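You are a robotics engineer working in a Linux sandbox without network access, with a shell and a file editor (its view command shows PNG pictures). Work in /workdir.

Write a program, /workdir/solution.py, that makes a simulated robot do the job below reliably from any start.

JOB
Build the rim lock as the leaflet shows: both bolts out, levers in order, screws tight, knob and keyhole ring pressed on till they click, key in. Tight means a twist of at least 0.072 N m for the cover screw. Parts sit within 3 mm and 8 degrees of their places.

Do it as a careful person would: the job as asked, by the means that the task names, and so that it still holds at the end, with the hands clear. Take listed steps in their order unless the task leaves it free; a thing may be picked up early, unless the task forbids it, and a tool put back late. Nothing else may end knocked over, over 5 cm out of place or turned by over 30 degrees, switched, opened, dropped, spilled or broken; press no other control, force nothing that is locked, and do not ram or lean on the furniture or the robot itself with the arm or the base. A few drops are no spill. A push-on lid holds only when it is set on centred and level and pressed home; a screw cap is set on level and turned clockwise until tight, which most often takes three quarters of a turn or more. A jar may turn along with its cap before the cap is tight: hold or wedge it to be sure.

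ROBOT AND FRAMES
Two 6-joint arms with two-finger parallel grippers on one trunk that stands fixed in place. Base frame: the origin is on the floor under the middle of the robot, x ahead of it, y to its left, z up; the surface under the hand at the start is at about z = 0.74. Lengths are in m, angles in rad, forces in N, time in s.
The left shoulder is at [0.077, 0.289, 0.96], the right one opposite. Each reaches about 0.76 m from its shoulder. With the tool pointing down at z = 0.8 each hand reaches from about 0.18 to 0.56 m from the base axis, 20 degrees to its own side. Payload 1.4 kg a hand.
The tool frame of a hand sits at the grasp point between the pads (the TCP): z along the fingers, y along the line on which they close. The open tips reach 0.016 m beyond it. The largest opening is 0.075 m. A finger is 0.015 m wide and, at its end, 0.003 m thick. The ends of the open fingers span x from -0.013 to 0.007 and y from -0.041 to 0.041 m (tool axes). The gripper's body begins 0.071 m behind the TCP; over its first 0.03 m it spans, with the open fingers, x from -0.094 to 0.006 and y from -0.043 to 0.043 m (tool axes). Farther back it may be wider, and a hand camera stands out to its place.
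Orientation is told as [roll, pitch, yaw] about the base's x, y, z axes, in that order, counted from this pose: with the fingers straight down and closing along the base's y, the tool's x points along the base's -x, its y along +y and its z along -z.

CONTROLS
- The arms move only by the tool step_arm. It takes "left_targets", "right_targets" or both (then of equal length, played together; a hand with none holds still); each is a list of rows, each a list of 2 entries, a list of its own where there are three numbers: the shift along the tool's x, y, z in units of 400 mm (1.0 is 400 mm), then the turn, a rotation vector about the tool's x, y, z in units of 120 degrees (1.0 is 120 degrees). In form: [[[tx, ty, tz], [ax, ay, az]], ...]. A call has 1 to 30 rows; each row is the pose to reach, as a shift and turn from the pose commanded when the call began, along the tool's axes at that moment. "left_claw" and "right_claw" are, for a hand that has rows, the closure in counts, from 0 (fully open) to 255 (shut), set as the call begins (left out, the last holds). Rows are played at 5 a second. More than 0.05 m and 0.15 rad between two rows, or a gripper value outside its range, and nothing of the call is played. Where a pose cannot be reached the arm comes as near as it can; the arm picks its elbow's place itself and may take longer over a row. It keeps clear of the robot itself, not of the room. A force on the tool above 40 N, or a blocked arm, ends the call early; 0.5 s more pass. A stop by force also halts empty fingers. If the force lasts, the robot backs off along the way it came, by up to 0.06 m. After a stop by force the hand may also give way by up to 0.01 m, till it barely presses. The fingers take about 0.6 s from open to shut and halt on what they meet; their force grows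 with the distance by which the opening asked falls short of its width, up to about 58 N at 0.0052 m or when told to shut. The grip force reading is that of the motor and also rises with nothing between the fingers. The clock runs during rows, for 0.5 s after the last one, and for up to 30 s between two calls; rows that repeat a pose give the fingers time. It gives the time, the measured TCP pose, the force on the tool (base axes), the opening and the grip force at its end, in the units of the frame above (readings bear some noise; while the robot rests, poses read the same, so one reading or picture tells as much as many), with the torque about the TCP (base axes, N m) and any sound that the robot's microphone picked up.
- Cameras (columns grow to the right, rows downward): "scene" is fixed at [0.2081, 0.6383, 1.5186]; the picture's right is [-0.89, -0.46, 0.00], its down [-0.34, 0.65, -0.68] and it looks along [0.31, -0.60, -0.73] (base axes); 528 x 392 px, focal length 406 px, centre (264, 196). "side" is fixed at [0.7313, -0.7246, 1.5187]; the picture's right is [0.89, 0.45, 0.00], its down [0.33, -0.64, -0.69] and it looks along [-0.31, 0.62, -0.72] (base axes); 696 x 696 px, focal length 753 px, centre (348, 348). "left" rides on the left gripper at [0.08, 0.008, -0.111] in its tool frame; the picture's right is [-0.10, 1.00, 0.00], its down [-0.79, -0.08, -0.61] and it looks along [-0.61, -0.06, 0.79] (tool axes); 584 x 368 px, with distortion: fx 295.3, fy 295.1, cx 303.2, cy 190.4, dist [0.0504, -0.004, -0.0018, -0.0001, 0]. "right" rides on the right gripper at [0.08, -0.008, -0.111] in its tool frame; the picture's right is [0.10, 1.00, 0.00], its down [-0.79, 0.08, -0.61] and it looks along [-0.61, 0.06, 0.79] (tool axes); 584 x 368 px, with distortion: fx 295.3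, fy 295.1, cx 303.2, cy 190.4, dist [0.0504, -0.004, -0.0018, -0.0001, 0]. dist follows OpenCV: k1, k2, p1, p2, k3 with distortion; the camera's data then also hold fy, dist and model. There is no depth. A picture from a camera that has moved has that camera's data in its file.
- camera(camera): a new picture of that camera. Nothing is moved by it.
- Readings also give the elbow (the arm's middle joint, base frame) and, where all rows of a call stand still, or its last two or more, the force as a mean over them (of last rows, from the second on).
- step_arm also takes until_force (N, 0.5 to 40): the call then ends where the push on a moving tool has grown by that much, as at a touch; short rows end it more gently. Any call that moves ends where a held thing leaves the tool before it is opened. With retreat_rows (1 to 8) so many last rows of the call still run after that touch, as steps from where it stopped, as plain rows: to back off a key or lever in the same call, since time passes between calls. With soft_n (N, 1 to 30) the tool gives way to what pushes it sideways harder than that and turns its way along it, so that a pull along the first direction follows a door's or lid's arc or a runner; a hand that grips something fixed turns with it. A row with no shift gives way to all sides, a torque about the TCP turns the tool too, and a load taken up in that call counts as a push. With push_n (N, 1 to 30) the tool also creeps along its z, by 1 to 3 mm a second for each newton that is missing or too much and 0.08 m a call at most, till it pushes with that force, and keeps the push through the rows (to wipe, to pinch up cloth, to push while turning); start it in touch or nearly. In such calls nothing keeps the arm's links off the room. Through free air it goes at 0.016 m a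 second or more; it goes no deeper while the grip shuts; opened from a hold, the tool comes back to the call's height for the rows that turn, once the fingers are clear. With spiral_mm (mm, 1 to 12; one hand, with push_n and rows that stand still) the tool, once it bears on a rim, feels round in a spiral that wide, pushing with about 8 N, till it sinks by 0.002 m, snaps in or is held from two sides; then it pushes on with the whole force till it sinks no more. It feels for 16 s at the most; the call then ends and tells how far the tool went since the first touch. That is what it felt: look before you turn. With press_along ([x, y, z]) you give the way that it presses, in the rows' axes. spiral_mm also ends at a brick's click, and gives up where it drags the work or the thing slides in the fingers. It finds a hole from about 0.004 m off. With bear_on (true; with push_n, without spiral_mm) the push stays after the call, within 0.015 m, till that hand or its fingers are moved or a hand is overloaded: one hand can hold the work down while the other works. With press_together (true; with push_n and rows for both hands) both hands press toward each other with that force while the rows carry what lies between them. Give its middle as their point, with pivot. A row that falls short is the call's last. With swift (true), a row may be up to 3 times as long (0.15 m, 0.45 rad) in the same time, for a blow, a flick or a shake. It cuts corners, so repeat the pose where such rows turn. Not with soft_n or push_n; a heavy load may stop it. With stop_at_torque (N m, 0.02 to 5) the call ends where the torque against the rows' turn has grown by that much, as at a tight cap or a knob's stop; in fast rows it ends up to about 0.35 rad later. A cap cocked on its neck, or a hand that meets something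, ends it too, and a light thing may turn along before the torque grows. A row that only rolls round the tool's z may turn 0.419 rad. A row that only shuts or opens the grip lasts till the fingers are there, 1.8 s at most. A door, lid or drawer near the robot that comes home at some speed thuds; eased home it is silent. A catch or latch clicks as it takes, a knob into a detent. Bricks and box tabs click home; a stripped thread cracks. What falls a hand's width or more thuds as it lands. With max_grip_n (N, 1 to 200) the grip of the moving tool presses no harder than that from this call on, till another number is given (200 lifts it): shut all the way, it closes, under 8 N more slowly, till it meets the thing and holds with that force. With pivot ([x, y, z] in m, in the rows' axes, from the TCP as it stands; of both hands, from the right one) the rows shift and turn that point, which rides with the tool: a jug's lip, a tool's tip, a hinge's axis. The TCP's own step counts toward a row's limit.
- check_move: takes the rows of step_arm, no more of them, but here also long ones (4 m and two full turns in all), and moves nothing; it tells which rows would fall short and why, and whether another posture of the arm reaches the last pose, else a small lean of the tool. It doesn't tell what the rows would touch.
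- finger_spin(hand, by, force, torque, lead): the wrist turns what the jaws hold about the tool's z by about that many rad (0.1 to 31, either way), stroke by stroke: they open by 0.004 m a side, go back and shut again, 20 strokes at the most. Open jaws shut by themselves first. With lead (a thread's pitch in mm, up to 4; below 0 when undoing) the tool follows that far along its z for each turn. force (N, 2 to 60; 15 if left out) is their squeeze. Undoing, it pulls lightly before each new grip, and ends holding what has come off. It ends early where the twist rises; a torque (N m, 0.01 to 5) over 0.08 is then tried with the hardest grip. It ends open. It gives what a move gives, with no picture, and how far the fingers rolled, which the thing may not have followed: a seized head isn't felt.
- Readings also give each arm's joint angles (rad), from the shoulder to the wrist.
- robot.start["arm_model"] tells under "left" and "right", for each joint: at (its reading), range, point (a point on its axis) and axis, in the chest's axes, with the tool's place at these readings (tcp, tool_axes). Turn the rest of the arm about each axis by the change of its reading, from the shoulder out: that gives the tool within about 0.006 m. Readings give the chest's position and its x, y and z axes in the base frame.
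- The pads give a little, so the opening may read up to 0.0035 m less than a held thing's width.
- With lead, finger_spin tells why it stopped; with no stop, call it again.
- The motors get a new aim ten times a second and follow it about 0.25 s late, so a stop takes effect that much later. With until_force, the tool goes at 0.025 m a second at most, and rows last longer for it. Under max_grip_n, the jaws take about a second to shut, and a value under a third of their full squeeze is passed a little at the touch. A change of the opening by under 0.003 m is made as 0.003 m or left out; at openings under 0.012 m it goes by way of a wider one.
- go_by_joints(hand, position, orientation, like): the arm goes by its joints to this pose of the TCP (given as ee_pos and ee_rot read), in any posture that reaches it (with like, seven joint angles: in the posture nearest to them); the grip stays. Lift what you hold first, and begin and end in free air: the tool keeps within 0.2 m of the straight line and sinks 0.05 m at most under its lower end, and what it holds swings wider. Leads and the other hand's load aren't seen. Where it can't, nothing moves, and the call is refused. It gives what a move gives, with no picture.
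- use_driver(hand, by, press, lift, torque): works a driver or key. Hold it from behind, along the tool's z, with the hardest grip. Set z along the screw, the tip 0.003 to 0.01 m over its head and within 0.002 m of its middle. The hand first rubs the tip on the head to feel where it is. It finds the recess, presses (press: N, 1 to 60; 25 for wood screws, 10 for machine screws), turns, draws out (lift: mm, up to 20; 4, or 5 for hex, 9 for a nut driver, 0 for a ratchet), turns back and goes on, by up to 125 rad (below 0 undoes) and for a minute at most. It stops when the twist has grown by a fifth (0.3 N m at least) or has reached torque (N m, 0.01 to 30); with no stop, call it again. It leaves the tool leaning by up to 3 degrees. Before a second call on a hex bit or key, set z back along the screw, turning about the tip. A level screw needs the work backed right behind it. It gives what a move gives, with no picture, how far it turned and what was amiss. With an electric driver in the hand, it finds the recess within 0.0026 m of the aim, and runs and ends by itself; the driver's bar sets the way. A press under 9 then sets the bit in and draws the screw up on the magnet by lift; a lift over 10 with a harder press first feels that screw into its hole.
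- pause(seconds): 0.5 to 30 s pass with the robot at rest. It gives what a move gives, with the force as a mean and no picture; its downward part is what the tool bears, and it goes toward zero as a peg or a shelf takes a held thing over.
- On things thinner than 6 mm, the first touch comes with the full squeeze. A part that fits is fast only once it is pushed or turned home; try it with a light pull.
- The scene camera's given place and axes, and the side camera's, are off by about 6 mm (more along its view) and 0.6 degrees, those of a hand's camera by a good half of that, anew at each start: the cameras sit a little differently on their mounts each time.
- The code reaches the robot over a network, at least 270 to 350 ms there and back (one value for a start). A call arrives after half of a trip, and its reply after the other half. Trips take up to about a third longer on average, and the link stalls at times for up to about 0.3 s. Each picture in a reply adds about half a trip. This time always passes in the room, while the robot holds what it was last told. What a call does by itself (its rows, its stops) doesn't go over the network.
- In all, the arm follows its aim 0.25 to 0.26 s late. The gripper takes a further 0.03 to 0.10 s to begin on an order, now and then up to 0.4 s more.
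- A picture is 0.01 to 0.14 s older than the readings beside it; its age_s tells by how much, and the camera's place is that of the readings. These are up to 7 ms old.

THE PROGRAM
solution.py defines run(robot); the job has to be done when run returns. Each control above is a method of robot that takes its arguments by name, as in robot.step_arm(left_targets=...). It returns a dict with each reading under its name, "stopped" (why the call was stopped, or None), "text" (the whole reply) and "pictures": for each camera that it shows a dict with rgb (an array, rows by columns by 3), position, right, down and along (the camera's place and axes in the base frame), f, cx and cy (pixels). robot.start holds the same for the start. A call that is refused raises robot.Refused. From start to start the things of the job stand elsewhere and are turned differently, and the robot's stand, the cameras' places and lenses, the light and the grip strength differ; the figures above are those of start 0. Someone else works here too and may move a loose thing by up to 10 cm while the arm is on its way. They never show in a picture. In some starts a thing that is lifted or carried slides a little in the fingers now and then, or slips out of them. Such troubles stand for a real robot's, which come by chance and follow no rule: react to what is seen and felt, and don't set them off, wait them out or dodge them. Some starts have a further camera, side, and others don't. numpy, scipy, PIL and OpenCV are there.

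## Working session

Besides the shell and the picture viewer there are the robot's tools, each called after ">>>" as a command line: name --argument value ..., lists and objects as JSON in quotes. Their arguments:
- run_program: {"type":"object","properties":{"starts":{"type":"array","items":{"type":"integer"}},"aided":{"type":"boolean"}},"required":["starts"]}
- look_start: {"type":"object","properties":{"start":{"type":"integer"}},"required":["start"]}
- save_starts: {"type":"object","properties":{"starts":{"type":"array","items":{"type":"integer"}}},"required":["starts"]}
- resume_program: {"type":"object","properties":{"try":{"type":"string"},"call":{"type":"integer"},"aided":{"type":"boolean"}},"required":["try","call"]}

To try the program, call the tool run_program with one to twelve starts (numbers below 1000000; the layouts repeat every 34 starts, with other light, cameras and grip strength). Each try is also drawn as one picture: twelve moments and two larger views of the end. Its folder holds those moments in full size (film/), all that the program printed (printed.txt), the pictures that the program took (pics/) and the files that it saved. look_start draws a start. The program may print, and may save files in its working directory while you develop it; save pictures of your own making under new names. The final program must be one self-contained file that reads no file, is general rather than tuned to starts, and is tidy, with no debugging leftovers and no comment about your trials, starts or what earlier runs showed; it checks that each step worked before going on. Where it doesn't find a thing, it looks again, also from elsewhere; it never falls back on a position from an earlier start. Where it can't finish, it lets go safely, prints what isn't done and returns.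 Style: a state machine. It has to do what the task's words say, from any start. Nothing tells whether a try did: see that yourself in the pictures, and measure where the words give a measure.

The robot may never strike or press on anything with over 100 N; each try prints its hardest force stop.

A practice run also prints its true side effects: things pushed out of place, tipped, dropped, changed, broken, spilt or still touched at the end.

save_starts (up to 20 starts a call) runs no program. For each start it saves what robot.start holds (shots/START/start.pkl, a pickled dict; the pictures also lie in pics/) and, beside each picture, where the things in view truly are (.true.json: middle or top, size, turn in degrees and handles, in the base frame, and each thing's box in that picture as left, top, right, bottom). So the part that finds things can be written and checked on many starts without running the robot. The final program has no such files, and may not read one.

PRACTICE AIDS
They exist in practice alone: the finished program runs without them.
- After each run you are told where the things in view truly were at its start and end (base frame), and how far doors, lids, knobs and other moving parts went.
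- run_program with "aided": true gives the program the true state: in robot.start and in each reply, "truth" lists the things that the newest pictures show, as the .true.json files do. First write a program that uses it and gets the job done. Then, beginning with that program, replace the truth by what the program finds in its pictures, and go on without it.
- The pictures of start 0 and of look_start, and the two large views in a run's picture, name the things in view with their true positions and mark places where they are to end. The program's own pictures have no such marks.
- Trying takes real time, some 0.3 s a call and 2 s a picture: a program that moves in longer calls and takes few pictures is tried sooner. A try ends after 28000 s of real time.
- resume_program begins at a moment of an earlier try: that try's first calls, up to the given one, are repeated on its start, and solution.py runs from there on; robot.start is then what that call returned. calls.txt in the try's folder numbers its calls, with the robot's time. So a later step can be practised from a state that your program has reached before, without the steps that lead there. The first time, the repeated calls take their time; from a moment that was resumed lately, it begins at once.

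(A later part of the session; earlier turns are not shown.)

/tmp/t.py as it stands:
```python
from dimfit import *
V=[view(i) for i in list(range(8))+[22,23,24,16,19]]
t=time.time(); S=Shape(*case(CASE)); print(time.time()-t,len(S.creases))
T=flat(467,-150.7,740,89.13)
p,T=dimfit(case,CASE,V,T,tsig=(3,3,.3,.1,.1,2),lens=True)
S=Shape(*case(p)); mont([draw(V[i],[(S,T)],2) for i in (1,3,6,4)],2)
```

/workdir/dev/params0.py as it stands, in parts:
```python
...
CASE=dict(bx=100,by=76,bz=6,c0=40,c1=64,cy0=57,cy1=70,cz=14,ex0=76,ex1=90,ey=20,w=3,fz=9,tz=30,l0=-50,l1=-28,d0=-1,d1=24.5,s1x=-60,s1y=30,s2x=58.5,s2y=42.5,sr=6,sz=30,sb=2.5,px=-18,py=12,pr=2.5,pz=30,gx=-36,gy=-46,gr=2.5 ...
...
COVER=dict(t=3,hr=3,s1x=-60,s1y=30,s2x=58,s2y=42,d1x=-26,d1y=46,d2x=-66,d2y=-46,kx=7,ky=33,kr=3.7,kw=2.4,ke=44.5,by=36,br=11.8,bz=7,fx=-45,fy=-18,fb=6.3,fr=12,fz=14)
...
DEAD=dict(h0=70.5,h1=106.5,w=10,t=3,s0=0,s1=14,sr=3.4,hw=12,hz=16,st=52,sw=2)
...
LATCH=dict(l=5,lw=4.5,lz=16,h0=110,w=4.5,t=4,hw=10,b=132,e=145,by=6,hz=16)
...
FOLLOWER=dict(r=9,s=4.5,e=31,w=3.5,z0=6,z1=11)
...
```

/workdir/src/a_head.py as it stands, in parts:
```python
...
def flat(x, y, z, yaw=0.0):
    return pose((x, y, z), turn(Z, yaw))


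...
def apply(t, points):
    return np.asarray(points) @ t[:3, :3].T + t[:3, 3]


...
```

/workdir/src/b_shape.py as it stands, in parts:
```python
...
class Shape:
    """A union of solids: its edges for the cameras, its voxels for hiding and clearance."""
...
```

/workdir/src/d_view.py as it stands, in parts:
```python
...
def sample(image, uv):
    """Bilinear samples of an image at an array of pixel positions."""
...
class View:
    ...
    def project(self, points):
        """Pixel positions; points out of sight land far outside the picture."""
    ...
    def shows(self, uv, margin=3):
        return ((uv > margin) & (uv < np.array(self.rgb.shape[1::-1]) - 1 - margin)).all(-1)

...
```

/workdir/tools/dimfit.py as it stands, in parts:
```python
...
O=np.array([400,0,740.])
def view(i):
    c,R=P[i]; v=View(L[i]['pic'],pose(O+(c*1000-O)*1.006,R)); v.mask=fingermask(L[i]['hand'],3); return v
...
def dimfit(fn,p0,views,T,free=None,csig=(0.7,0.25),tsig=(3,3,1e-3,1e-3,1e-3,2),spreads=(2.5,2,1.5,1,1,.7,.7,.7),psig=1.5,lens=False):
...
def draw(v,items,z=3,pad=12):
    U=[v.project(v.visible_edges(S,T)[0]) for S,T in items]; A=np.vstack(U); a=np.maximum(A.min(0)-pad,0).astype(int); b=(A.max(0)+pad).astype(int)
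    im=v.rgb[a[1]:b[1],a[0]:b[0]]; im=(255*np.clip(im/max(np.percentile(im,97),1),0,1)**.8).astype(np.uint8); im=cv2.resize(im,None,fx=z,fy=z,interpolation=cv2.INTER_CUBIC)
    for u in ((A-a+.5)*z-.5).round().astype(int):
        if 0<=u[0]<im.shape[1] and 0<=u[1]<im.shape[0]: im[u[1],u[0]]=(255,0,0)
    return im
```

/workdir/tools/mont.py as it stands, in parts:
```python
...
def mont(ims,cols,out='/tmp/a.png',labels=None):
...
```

```bash
cd /workdir; sed -i '1i import sys; sys.path.insert(0,"/workdir/tools")' /tmp/t.py; time python /tmp/t.py; cat tools/ba.py tools/sfm.py tools/mont.py tools/truth.py
```

```text
0.41605281829833984 5737
bx=100.11 by=75.11 bz=7.47 c0=40.09 c1=64.14 cy0=57.45 cy1=70.25 cz=15.31 ex0=76.86 ex1=88.94 ey=19.98 w=3.86 fz=11.53 tz=30.55 l0=-48.84 l1=-27.12 d0=-0.78 d1=24.76 s1x=-59.99 s1y=30.08 s2x=58.21 s2y=43.00 sr=5.79 sz=30.49 sb=2.71 px=-18.00 py=11.97 pr=2.77 pz=29.74 gx=-35.60 gy=-48.12 gr=2.09 gz=24.92(±0.3) d1x=-25.99 d1y=45.99 d2x=-66.07 d2y=-46.47 dr=2.38 dz=34.73 kx=6.99 ky=32.35 kr=5.17 kz=16.96 kb=4.88 fx=-44.10 fy=-18.64 fr=11.13 frz=12.17 fb=11.08 r0=26.11 r1=50.26 ry=-37.82 ri=6.78 ro=10.03 rz=19.08 q0=20.12 qi=5.39 qz=26.48 | rms,w [0.38 0.53] T [ 467.1 -150.4  740.3] 89.0 [-0.848 -0.457 -0.076 -0.004]
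from sfm import *
def tablemask(rgb):
    f=cv2.GaussianBlur(rgb.astype(np.float32),(0,0),1.5)+8
    a=np.log(f[...,1]/f[...,0]); b=np.log(f[...,2]/f[...,1])
    m=((a>0.07)&(b<0.6*a+0.02)).astype(np.uint8)
    m=cv2.morphologyEx(m,cv2.MORPH_CLOSE,np.ones((5,5),np.uint8))
    return cv2.erode(m,np.ones((7,7),np.uint8))
X0,Y0,NX,NY=0.15,-0.75,650,1400
def feat(l,c,R,table):
    p=l['pic']; fm=fingermask(l['hand'])
    if table: fm=fm*l.setdefault('tm',tablemask(p['rgb']))
    im,m,uv,d=rectify(p,c,R,X0,Y0,NX,NY,0.001,0.74 if table else 0.745,fm); m=cv2.erode((m*(d<0.42)).astype(np.uint8),np.ones((3,3),np.uint8)).astype(np.float32)
    g=np.log(im.astype(np.float32).sum(2)+30)
    B=lambda s: cv2.GaussianBlur(g*m,(0,0),s)/(cv2.GaussianBlur(m,(0,0),s)+1e-4)
    h=(B(1.0)-B(5)) if table else (B(2)-B(8))
    return (np.tanh(h/(0.025 if table else 0.06))*m).astype(np.float32),m,uv
def match(A,B,rad,w,thr,step):
    a,ma,ua=A; b,mb,ub=B; out=[]
    ok=cv2.blur(ma*mb,(2*w+1,2*w+1))
    for i in range(w+rad,NX-w-rad-1,step):
        for j in np.arange(w+rad,NY-w-rad-1,step)[ok[i,w+rad:NY-w-rad-1:step]>0.6]:
            if ua[i,j,0]<0 or not ma[i,j]: continue
            s=cv2.matchTemplate(b[i-w-rad:i+w+rad+1,j-w-rad:j+w+rad+1],a[i-w:i+w+1,j-w:j+w+1],cv2.TM_CCORR_NORMED)
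            y,x=np.unravel_index(s.argmax(),s.shape)
            if s[y,x]<thr or min(x,y)==0 or max(x,y)==2*rad: continue
            cy,cx=s[y-1,x]+s[y+1,x]-2*s[y,x],s[y,x-1]+s[y,x+1]-2*s[y,x]
            if max(cx,cy)>-0.01: continue
            dy=(s[y-1,x]-s[y+1,x])/2/cy; dx=(s[y,x-1]-s[y,x+1])/2/cx
            out.append((i,j,i+y-rad+dy,j+x-rad+dx))
    return np.array(out).reshape(-1,4)
def solve(L,poses=None,sched=((False,28,24,0.5,16,4),(False,12,20,0.5,14,3),(True,6,16,0.45,12,1),(True,3,14,0.45,10,0.4))):
    nom=[campose(l['pic']) for l in L]; poses=poses or list(nom); n=len(L)
    for table,rad,w,thr,step,fs in sched:
        F=[feat(l,*poses[i],table) for i,l in enumerate(L)]; I=[];Jx=[];DA=[];DB=[]; z=0.74 if table else 0.745
        for i in range(n):
            for j in range(i):
                if (F[i][1]*F[j][1]).sum()<2000: continue
                m=match(F[i],F[j],rad,w,thr,step)
                if len(m)<4: continue
                if len(m)>60: m=m[np.random.choice(len(m),60,False)]
                W=lambda u: np.c_[X0+u[:,0]*.001,Y0+u[:,1]*.001,np.full(len(u),z)]
                DA.append((W(m[:,:2])-poses[i][0])@poses[i][1]); DB.append((W(m[:,2:])-poses[j][0])@poses[j][1]); I+=[i]*len(m); Jx+=[j]*len(m)
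        I=np.array(I);Jx=np.array(Jx);DA=np.vstack(DA);DB=np.vstack(DB)
        C0=np.array([p[0] for p in nom]); Rn=np.array([p[1] for p in nom])
        def P(x): x=x.reshape(n,6); return C0+x[:,:3],Rot.from_rotvec(x[:,3:]).as_matrix()@Rn
        def res(x):
            C,R=P(x)
            def hit(k,D): d=np.einsum('nij,nj->ni',R[k],D); t=(z-C[k,2])/d[:,2]; return C[k,:2]+d[:,:2]*t[:,None],t
            (a,ta),(b,tb)=hit(I,DA),hit(Jx,DB)
            return ((a-b)*1000*(2/(ta+tb))[:,None]).ravel()
        x=np.array([np.r_[p[0]-q[0],logR(p[1]@q[1].T)] for p,q in zip(poses,nom)]).ravel()
        pw=np.tile([1/.01]*3+[1/.06]*3,n)
        for it in range(8):
            r=res(x); Jm=np.zeros((len(r),6*n),np.float32)
            for k in range(6*n): d=np.zeros(6*n); d[k]=1e-6; Jm[:,k]=(res(x+d)-r)/1e-6
            e=np.hypot(r[::2],r[1::2]); wt=np.repeat(1/(1+(e/(fs*(3 if it<3 else 1)))**2),2)/fs**2/4
            H=(Jm.T*wt)@Jm; x=x-np.linalg.solve(H+np.diag(pw**2),Jm.T@(wt*r)+pw**2*x)
        C,R=P(x); poses=list(zip(C,R)); print(table,len(I),np.percentile(e,[50,75,90]).round(2),flush=True)
    return poses,np.sqrt(np.diag(np.linalg.inv(H+np.diag(pw**2)))).reshape(n,6),np.bincount(np.r_[I,Jx],minlength=n)
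if __name__=='__main__':
    L=pickle.load(open('/workdir/runs/006_start0/log.pkl','rb')); idx=list(range(26))+list(range(31,48))
    S=[L[i] for i in idx]; poses,sd,cnt=solve(S)
    pickle.dump(dict(zip(idx,poses)),open('/workdir/runs/006_start0/poses.pkl','wb'))
    np.set_printoptions(precision=1,suppress=True,linewidth=200)
    for i,l,(c,R),s,k in zip(idx,S,poses,sd,cnt):
        c0,Rn=campose(l['pic']); dR=R@Rn.T; tcp=c+dR@(l['p']-c0)
        print(i,l['tag'][:4],k,'tcp',(tcp-l['p'])*1000,'rot base',np.degrees(logR(dR)),'tool',np.degrees(l['R'].T@logR(dR)),'q',np.degrees(l['q']).round(0).astype(int))
import sys; sys.path.insert(0,'/workdir/dev'); sys.path.insert(0,'/workdir/tools')
from kin0 import *
import cv2
from scipy.optimize import least_squares
from scipy.sparse import lil_matrix
def K(p): return np.array([[p['f'],0,p['cx']],[0,p.get('fy',p['f']),p['cy']],[0,0,1]]),np.array(p.get('dist',np.zeros(5)))
def campose(p):
    R=np.array([p['right'],p['down'],p['along']]).T; u,_,v=np.linalg.svd(R); return np.array(p['position']),u@v
def proj(p,c,R,X):
    Y=(X-c)@R; x=Y[...,0]/Y[...,2]; y=Y[...,1]/Y[...,2]; k1,k2,p1,p2,k3=p.get('dist',np.zeros(5)); r=x*x+y*y; s=1+k1*r+k2*r*r
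    return np.stack([p['f']*(x*s+2*p1*x*y+p2*(r+2*x*x))+p['cx'],p.get('fy',p['f'])*(y*s+p1*(r+2*y*y)+2*p2*x*y)+p['cy']],-1),Y[...,2]
def fingermask(hand,m=6):
    M=np.ones((368,584),np.uint8)
    P=np.array([(236,150),(240,160),(225,292),(312,298),(312,335),(378,338),(380,175),(388,165),(425,215),(524,305),(490,368),(100,368),(85,308),(165,225)])
    if hand=='left': P=np.array([(236,165),(245,175),(245,335),(315,335),(315,300),(400,290),(380,160),(388,150),(460,230),(535,305),(520,368),(130,368),(100,308),(195,220)])
    cv2.fillPoly(M,[P],0); return cv2.erode(M,np.ones((2*m+1,2*m+1),np.uint8))
def rectify(p,c,R,x0,y0,nx,ny,res,z,mask=None):
    X=np.stack(np.meshgrid(x0+np.arange(nx)*res,y0+np.arange(ny)*res,[z],indexing='ij'),-1)[:,:,0]
    uv,d=proj(p,c,R,X); Y=(X-c)@R; bad=(d<0.02)|(np.hypot(Y[...,0],Y[...,1])>1.5*d); uv[bad]=-10; uv=uv.astype(np.float32)
    im=cv2.remap(p['rgb'],uv[...,0],uv[...,1],cv2.INTER_CUBIC)
    m=cv2.remap(np.ones(p['rgb'].shape[:2],np.uint8) if mask is None else mask,uv[...,0],uv[...,1],cv2.INTER_NEAREST)
    return im,m,uv,d
if __name__=='__main__':
    from mont import mont
    L=pickle.load(open('/workdir/runs/006_start0/log.pkl','rb'))
    ims=[]
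    for i in [0,2,4,6,16,19]:
        p=L[i]['pic']; c,R=campose(p); im,m,uv,d=rectify(p,c,R,0.2,-0.5,500,600,0.001,0.74,fingermask('right'))
        g=cv2.cvtColor(im,cv2.COLOR_RGB2GRAY).astype(np.float32); g=np.clip(128+12*(cv2.GaussianBlur(g,(0,0),1)-cv2.GaussianBlur(g,(0,0),6)),0,255).astype(np.uint8)*m
        ims.append(g)
    mont(ims,3)
import cv2, numpy as np
def mont(ims,cols,out='/tmp/a.png',labels=None):
    h=max(i.shape[0] for i in ims); w=max(i.shape[1] for i in ims)
    W=np.zeros((h*((len(ims)+cols-1)//cols),w*cols,3),np.uint8)
    for k,i in enumerate(ims):
        if i.ndim==2: i=np.dstack([i]*3)
        y,x=(k//cols)*h,(k%cols)*w; W[y:y+i.shape[0],x:x+i.shape[1]]=i
        if labels: cv2.putText(W,str(labels[k]),(x+3,y+14),cv2.FONT_HERSHEY_SIMPLEX,0.5,(255,255,0),1)
    cv2.imwrite(out,W[:,:,::-1])
import json,glob,sys,os
def truth(n):
    T={}
    for f in sorted(glob.glob(f'/workdir/shots/{n}/pics/*.true.json')):
        for t in json.load(open(f))['things']:
            k=(t['name'],tuple(t.get('centre',t.get('top',[]))))
            T.setdefault(k,dict(t,cams=[]))['cams'].append(os.path.basename(f).split('_')[1].split('.')[0])
    return list(T.values())
if __name__=='__main__':
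    for n in sys.argv[1:]:
        print('start',n)
        for t in sorted(truth(n),key=lambda t:t['name']):
            print('  ',{k:v for k,v in t.items() if k!='box'})
real	1m19.408s
user	1m26.011s
sys	0m1.268s
```

View /tmp/a.png

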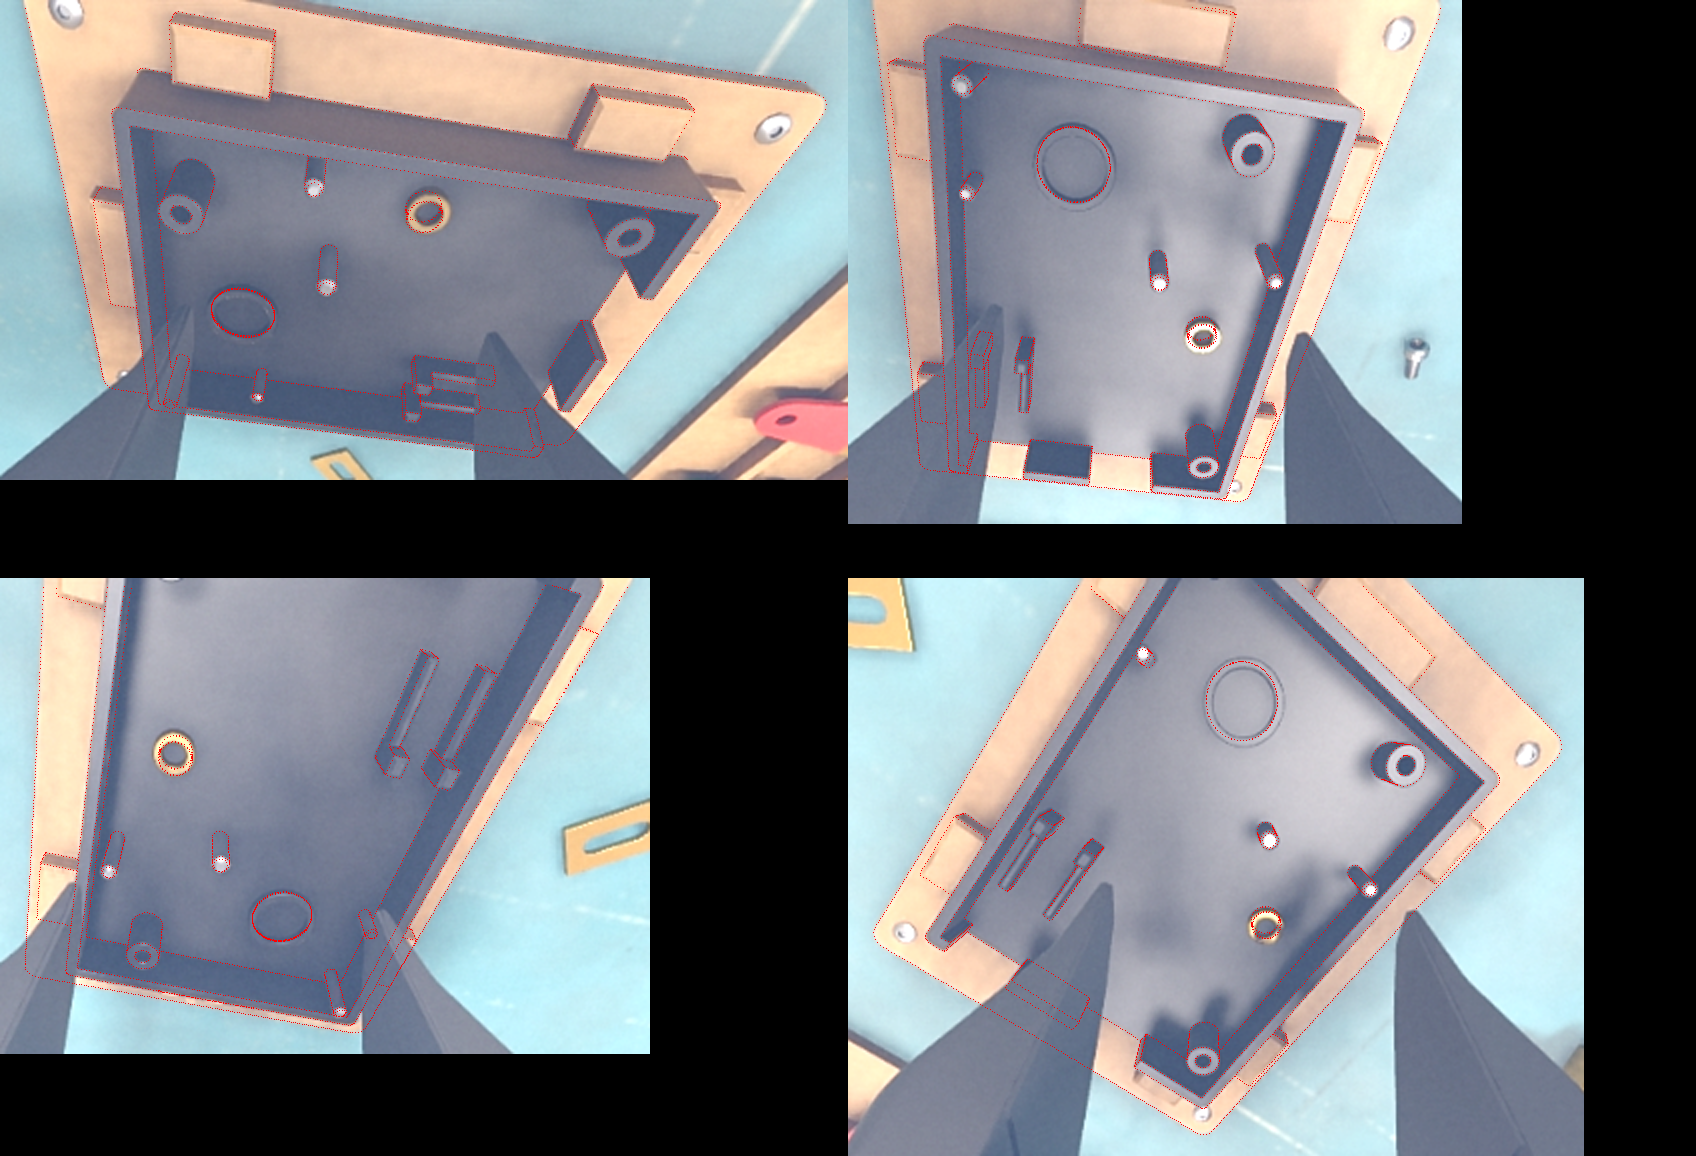

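```bash
cd /workdir; cat > /tmp/t.py <<'E'
import sys; sys.path.insert(0,"/workdir/tools")
from dimfit import *
def W(x,y): return O[:2]+(np.array([x,y])-O[:2])*1.006
def show(fn,p,T,idx,z=3): 
    S=Shape(*fn(p)); return [draw(view(i),[(S,T)],z) for i in idx]
ims=[]
ims+=show(cover,COVER,flat(*W(510,-385),740,154)@flat(0.5,8,0),[8,9],1.5)
ims+=show(latch,LATCH,flat(*W(293,-212),740,108)@flat(-72,0,0),[19,20],1.5)
ims+=show(dead,DEAD,flat(*W(624,-112),740,36)@flat(-52,-7,0),[0,7],2)
ims+=show(follower,FOLLOWER,flat(*W(330,-421),740,52),[13,14],4)
mont(ims,4)
E
python /tmp/t.py; python tools/truth.py 0
```

```text
start 0
   {'name': 'bevelled brass bolt', 'centre': [0.292, -0.218, 0.748], 'size': [0.145, 0.02, 0.016], 'yaw': -72.0, 'tilt': 0, 'foot_top_z': [0.74, 0.756], 'cams': ['left', 'right', 'scene', 'side']}
   {'name': 'black lock cover', 'centre': [0.51, -0.391, 0.761], 'size': [0.15, 0.112, 0.014], 'yaw': -26.0, 'tilt': 0, 'foot_top_z': [0.754, 0.769], 'cams': ['left', 'right', 'scene', 'side']}
   {'name': 'blue lock lever', 'centre': [0.44, 0.043, 0.755], 'size': [0.073, 0.028, 0.003], 'yaw': -92.0, 'tilt': 0, 'foot_top_z': [0.754, 0.757], 'cams': ['left', 'right', 'scene', 'side']}
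   {'name': 'brass deadbolt', 'centre': [0.624, -0.116, 0.749], 'size': [0.116, 0.024, 0.019], 'yaw': -144.0, 'tilt': 0, 'foot_top_z': [0.74, 0.759], 'cams': ['left', 'right', 'scene', 'side']}
   {'name': 'brass follower', 'centre': [0.33, -0.427, 0.749], 'size': [0.018, 0.04, 0.018], 'yaw': -38.0, 'tilt': 0, 'foot_top_z': [0.74, 0.758], 'cams': ['left', 'right', 'scene', 'side']}
   {'name': 'brass knob rose', 'centre': [0.629, 0.359, 0.744], 'size': [0.046, 0.046, 0.008], 'yaw': -6.0, 'tilt': 0, 'foot_top_z': [0.74, 0.748], 'cams': ['left', 'right', 'scene', 'side']}
   {'name': 'cover screw', 'centre': [0.283, 0.326, 0.744], 'size': [0.009, 0.009, 0.018], 'yaw': 142.0, 'tilt': 79, 'foot_top_z': [0.737, 0.75], 'cams': ['left', 'right', 'scene', 'side']}
   {'name': 'cover screw', 'centre': [0.345, -0.135, 0.743], 'size': [0.009, 0.009, 0.018], 'yaw': 165.0, 'tilt': 80, 'foot_top_z': [0.736, 0.751], 'cams': ['left', 'right', 'scene', 'side']}
   {'name': 'green lock lever', 'centre': [0.555, 0.039, 0.755], 'size': [0.073, 0.028, 0.003], 'yaw': -92.0, 'tilt': 0, 'foot_top_z': [0.754, 0.757], 'cams': ['left', 'right', 'scene', 'side']}
   {'name': 'latch spring', 'centre': [0.378, -0.342, 0.746], 'size': [0.027, 0.012, 0.012], 'yaw': 1.0, 'tilt': 0, 'foot_top_z': [0.74, 0.752], 'cams': ['left', 'right', 'scene', 'side']}
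   {'name': 'long bit key', 'centre': [0.508, 0.262, 0.743], 'size': [0.032, 0.014, 0.085], 'yaw': -180.0, 'tilt': 97, 'foot_top_z': [0.731, 0.755], 'cams': ['left', 'right', 'scene', 'side']}
   {'name': 'red lock lever', 'centre': [0.497, 0.041, 0.755], 'size': [0.073, 0.028, 0.003], 'yaw': -92.0, 'tilt': 0, 'foot_top_z': [0.754, 0.757], 'cams': ['left', 'right', 'scene', 'side']}
   {'name': 'square spindle', 'centre': [0.667, 0.173, 0.771], 'size': [0.008, 0.008, 0.054], 'yaw': -72.0, 'tilt': 0, 'foot_top_z': [0.744, 0.798], 'cams': ['left', 'right', 'scene', 'side']}
   {'name': 'white china knob', 'centre': [0.519, 0.356, 0.764], 'size': [0.049, 0.049, 0.048], 'yaw': -110.0, 'tilt': 0, 'foot_top_z': [0.74, 0.788], 'cams': ['left', 'right', 'scene', 'side']}
   {'name': 'white lock lever', 'centre': [0.382, 0.046, 0.755], 'size': [0.073, 0.028, 0.003], 'yaw': -92.0, 'tilt': 0, 'foot_top_z': [0.754, 0.757], 'cams': ['left', 'right', 'scene', 'side']}
   {'name': 'yellow lock lever', 'centre': [0.324, 0.048, 0.755], 'size': [0.073, 0.028, 0.003], 'yaw': -92.0, 'tilt': 0, 'foot_top_z': [0.754, 0.757], 'cams': ['left', 'right', 'scene', 'side']}
```

View /tmp/a.png

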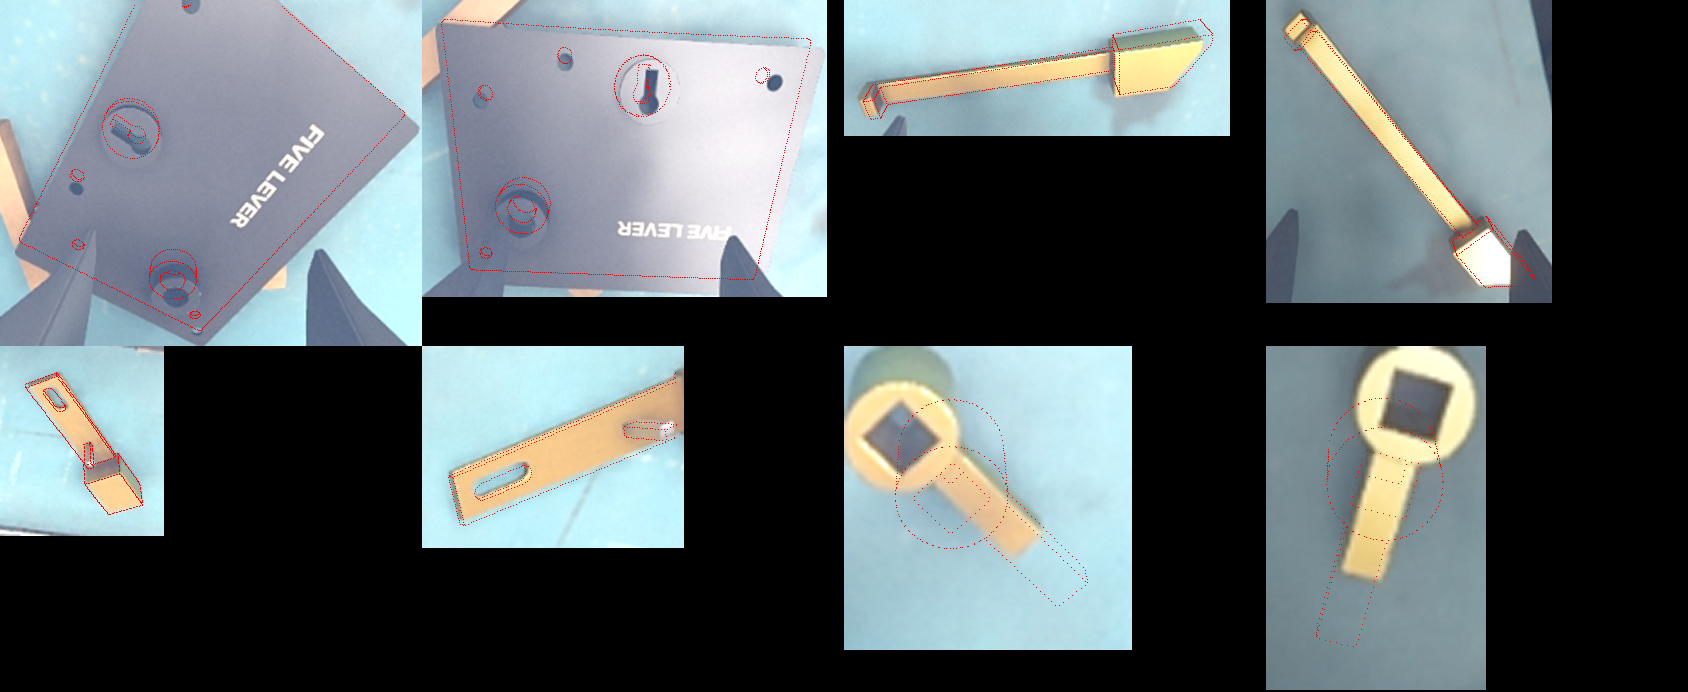

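```bash
cd /workdir; cat > /tmp/t.py <<'E'
import sys; sys.path.insert(0,"/workdir/tools")
from dimfit import *
def W(x,y): return O[:2]+(np.array([x,y])-O[:2])*1.006
def seen(fn,p,T,dmax=260):
    S=Shape(*fn(p)); c=apply(T,S.centre); out=[]
    for i in P:
        v=view(i); uv=v.project(c[None])
        if v.shows(uv,25)[0] and sample(v.mask,uv)[0] and np.linalg.norm(v.eye-c)<dmax and (c-v.eye)@v.camera[:3,2]>0: out.append(i)
    return out
def go(fn,p,T,z=3,dmax=260,**k):
    idx=seen(fn,p,T,dmax); idx.sort(key=lambda i:np.linalg.norm(view(i).eye-T[:3,3])); idx=idx[:7]; V=[view(i) for i in idx]; print(fn.__name__,idx)
    p,T=dimfit(fn,p,V,T,free=['_'],spreads=(5,4,3,2),**k) if 0 else (p,T)
    p,T=dimfit(fn,p,V,T,spreads=(4,3,2.5,2,1.5,1,1,.7,.7,.7),csig=(0.4,0.15),**k)
    S=Shape(*fn(p)); return [draw(v,[(S,T)],z) for v in V[:2]]
if __name__=='__main__':
  ims=[]
  ims+=go(cover,COVER,flat(*W(510,-385),754,154)@flat(0.5,8,0),1.5,tsig=(3,3,1,.3,.3,2))
  ims+=go(latch,LATCH,flat(*W(293,-212),740,108)@flat(-72,0,0),1.5)
  ims+=go(dead,DEAD,flat(*W(624,-112),740,36)@flat(-52,-7,0),2,dmax=320)
  ims+=go(follower,FOLLOWER,flat(*W(330,-421),740,52)@flat(-11,0,0),4)
  mont(ims,4)
E
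cp /tmp/t.py tools/fitparts.py; time python /tmp/t.py
```

```text
cover [8, 9, 10, 17]
t=0.47 hr=3.10 s1x=-60.20(±0.2) s1y=29.90(±0.2) s2x=58.00 s2y=43.01 d1x=-25.94 d1y=45.98 d2x=-65.59(±0.3) d2y=-45.46(±0.3) kx=8.24 ky=32.94 kr=3.93 kw=2.39 ke=45.64 by=37.15 br=11.82 bz=4.67(±0.2) fx=-44.03 fy=-18.15 fb=6.24 fr=11.82 fz=12.09(±0.3) | rms,w [0.27 0.61] T [ 507.4 -392.2  755.2] 153.4 
latch [20, 19, 21, 24]
l=5.15(±0.2) lw=5.04 lz=13.16(±0.4) h0=110.62(±0.3) w=4.82 t=1.55(±0.2) hw=9.99 b=132.31(±0.3) e=144.29(±0.3) by=5.92(±0.4) hz=14.73(±0.2) | rms,w [0.4  0.63] T [ 314.2 -284.6  740. ] 106.7 
dead [3, 5]
h0=70.33(±0.4) h1=106.58(±0.5) w=10.03 t=0.77(±0.2) s0=-0.02(±0.5) s1=13.52(±0.4) sr=3.62 hw=12.05 hz=14.29(±0.3) st=51.53(±0.4) sw=2.14 | rms,w [0.35 0.54] T [ 587.6 -146.8  740. ] 35.3 
follower [14, 16, 13, 15]
r=8.80 s=4.51 e=31.04 w=3.54 z0=11.50(±0.3) z1=11.73(±0.2) | rms,w [0.3  0.74] T [ 320.7 -432.7  740. ] 51.2 
real	0m15.214s
user	0m18.176s
sys	0m0.311s
```

View /tmp/a.png

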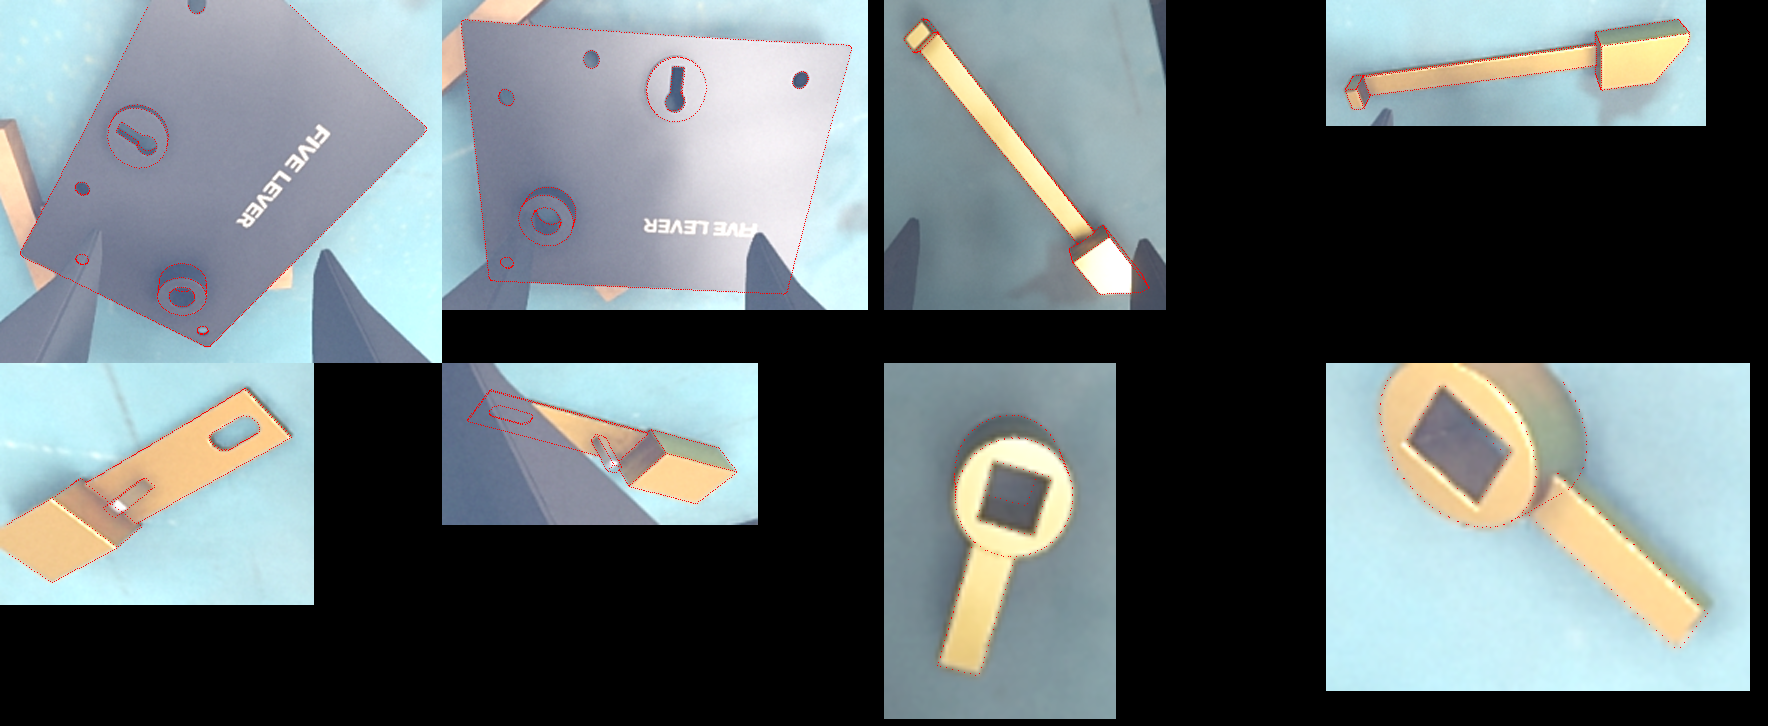

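```bash
cd /workdir; cat > tools/fitparts.py <<'E'
import sys; sys.path.insert(0,"/workdir/tools")
from dimfit import *
def W(x,y): return O[:2]+(np.array([x,y])-O[:2])*1.006
def seen(fn,p,T,dmax=260):
    S=Shape(*fn(p)); c=apply(T,S.centre); out=[]
    for i in P:
        v=view(i); uv=v.project(c[None])
        if v.shows(uv,25)[0] and sample(v.mask,uv)[0] and np.linalg.norm(v.eye-c)<dmax and (c-v.eye)@v.camera[:3,2]>0: out.append(i)
    return out
def go(fn,p,T,z=3,dmax=260,free=None,n=2,**k):
    idx=seen(fn,p,T,dmax); idx.sort(key=lambda i:np.linalg.norm(view(i).eye-T[:3,3])); idx=idx[:7]; V=[view(i) for i in idx]; print(fn.__name__,idx)
    _,T=dimfit(fn,p,V,T,free=[list(p)[0]],psig=1e-3,spreads=(5,4,3,2,1.5,1),csig=(0.4,0.15),**k)
    p,T=dimfit(fn,p,V,T,free=free,spreads=(1,.7,.6,.6,.6,.6),csig=(0.3,0.1),**k)
    S=Shape(*fn(p)); return [draw(v,[(S,T)],z) for v in V[:n]]
E
cat > /tmp/t.py <<'E'
import sys; sys.path.insert(0,"/workdir/tools")
from fitparts import *
ims=[]
COVER.update(kx=8,by=37,fx=-44,s2y=43,fz=14.5,ke=45.5); LATCH.update(w=5,lw=5,t=3); FOLLOWER.update(z1=12)
ims+=go(cover,COVER,flat(507.4,-392.2,754,153.4),1.5,tsig=(3,3,1,.3,.3,2),n=0)
ims+=go(latch,LATCH,flat(314.2,-284.6,740,106.7),2.5,tsig=(3,3,1,.01,.01,2),n=3)
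ims+=go(dead,DEAD,flat(587.6,-146.8,740,35.3),3,dmax=320,tsig=(3,3,1,.01,.01,2),n=1)
ims+=go(follower,FOLLOWER,flat(320.7,-432.7,740,51.2),5,tsig=(3,3,1,.01,.01,2),n=4)
CASE.update(by=75,bz=8,cz=16,cy0=57.5,ex0=77,ex1=89,w=4,fz=12,tz=31,l0=-49,l1=-27,d0=-1,d1=25,s2x=58,s2y=43,sz=31,sb=2.6,pr=2.75,gx=-35.6,gy=-48,gr=2,gz=25,dz=35,kx=7.5,ky=33,kr=6,kb=3.5,kz=17,fx=-44,fy=-18,fr=12.3,fb=9.8,frz=14,ro=10,qz=27,ri=6.8,qi=5.4)
V=[view(i) for i in list(range(8))]
_,T=dimfit(case,CASE,V,flat(467.1,-150.4,739.7,89),free=['bx'],psig=1e-3,spreads=(2,1.5,1),tsig=(3,3,1,.1,.1,2))
p,T=dimfit(case,CASE,V,T,free='kx ky kr kb kz fx fy fr fb frz tz fz sz pz pr gx gy gr gz dz dr d2x d2y rz qz qi ri ro ry sb l0 l1 d0 d1'.split(),spreads=(.7,.6,.6,.6),tsig=(3,3,1,.1,.1,2))
mont(ims,3)
E
time python /tmp/t.py
```

```text
cover [8, 9, 10, 17]
t=3.00 | rms,w [0.4  0.61] T [ 507.5 -392.2  752.7] 153.4 
t=0.69(±0.2) hr=3.11 s1x=-60.22(±0.2) s1y=29.91(±0.2) s2x=57.99 s2y=43.01 d1x=-25.99 d1y=45.99 d2x=-65.48(±0.3) d2y=-45.71(±0.4) kx=8.20 ky=32.95 kr=3.94 kw=2.39 ke=45.65 by=37.15 br=11.84 bz=4.92(±0.2) fx=-44.08 fy=-18.15 fb=6.24 fr=11.86 fz=12.28(±0.3) | rms,w [0.27 0.6 ] T [ 507.4 -392.2  754.9] 153.4 
latch [20, 19, 21, 24]
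l=5.00 | rms,w [0.47 0.64] T [ 314.1 -284.5  738.9] 106.6 
l=5.27(±0.2) lw=5.01 lz=15.25(±0.7) h0=110.61(±0.3) w=4.90 t=3.53(±0.7) hw=9.95 b=132.40(±0.4) e=144.45(±0.3) by=6.00(±0.4) hz=16.05(±0.7) | rms,w [0.29 0.63] T [ 314.  -284.8  738.8] 106.6 
dead [3, 5]
h0=70.50 | rms,w [0.59 0.55] T [ 587.1 -147.1  739.1] 35.3 
h0=70.50(±0.4) h1=106.80(±0.5) w=10.04 t=0.65(±0.3) s0=-0.01(±0.5) s1=13.54(±0.4) sr=3.61 hw=12.07 hz=14.18(±0.3) st=51.77(±0.4) sw=2.12 | rms,w [0.32 0.54] T [ 587.6 -146.9  740.3] 35.3 
follower [14, 16, 13, 15]
r=9.00 | rms,w [0.44 0.74] T [ 320.9 -432.9  738.9] 51.2 
r=8.89 s=4.53 e=31.08 w=3.54 z0=6.91(±0.4) z1=11.98(±0.2) | rms,w [0.31 0.72] T [ 320.9 -432.9  738.9] 51.5 
bx=100.00 | rms,w [0.5  0.57] T [ 467.2 -150.6  739.5] 89.0 
kx=8.00 ky=32.97 kr=6.04 kb=3.91 kz=16.96 fx=-44.01 fy=-17.80 fr=12.01 fb=10.03 frz=15.70 tz=31.10 fz=12.02 sz=31.22 pz=30.49 pr=2.67 gx=-35.56 gy=-48.04 gr=2.06 gz=25.77(±0.3) dz=35.26 dr=2.37 d2x=-66.04 d2y=-46.32 rz=19.59 qz=27.13(±0.2) qi=5.41 ri=6.78 ro=10.06 ry=-37.86 sb=2.72 l0=-48.82 l1=-27.08 d0=-0.82 d1=24.84 | rms,w [0.34 0.53] T [ 467.2 -150.6  739.4] 89.0 
real	0m34.506s
user	0m39.538s
sys	0m0.836s
```

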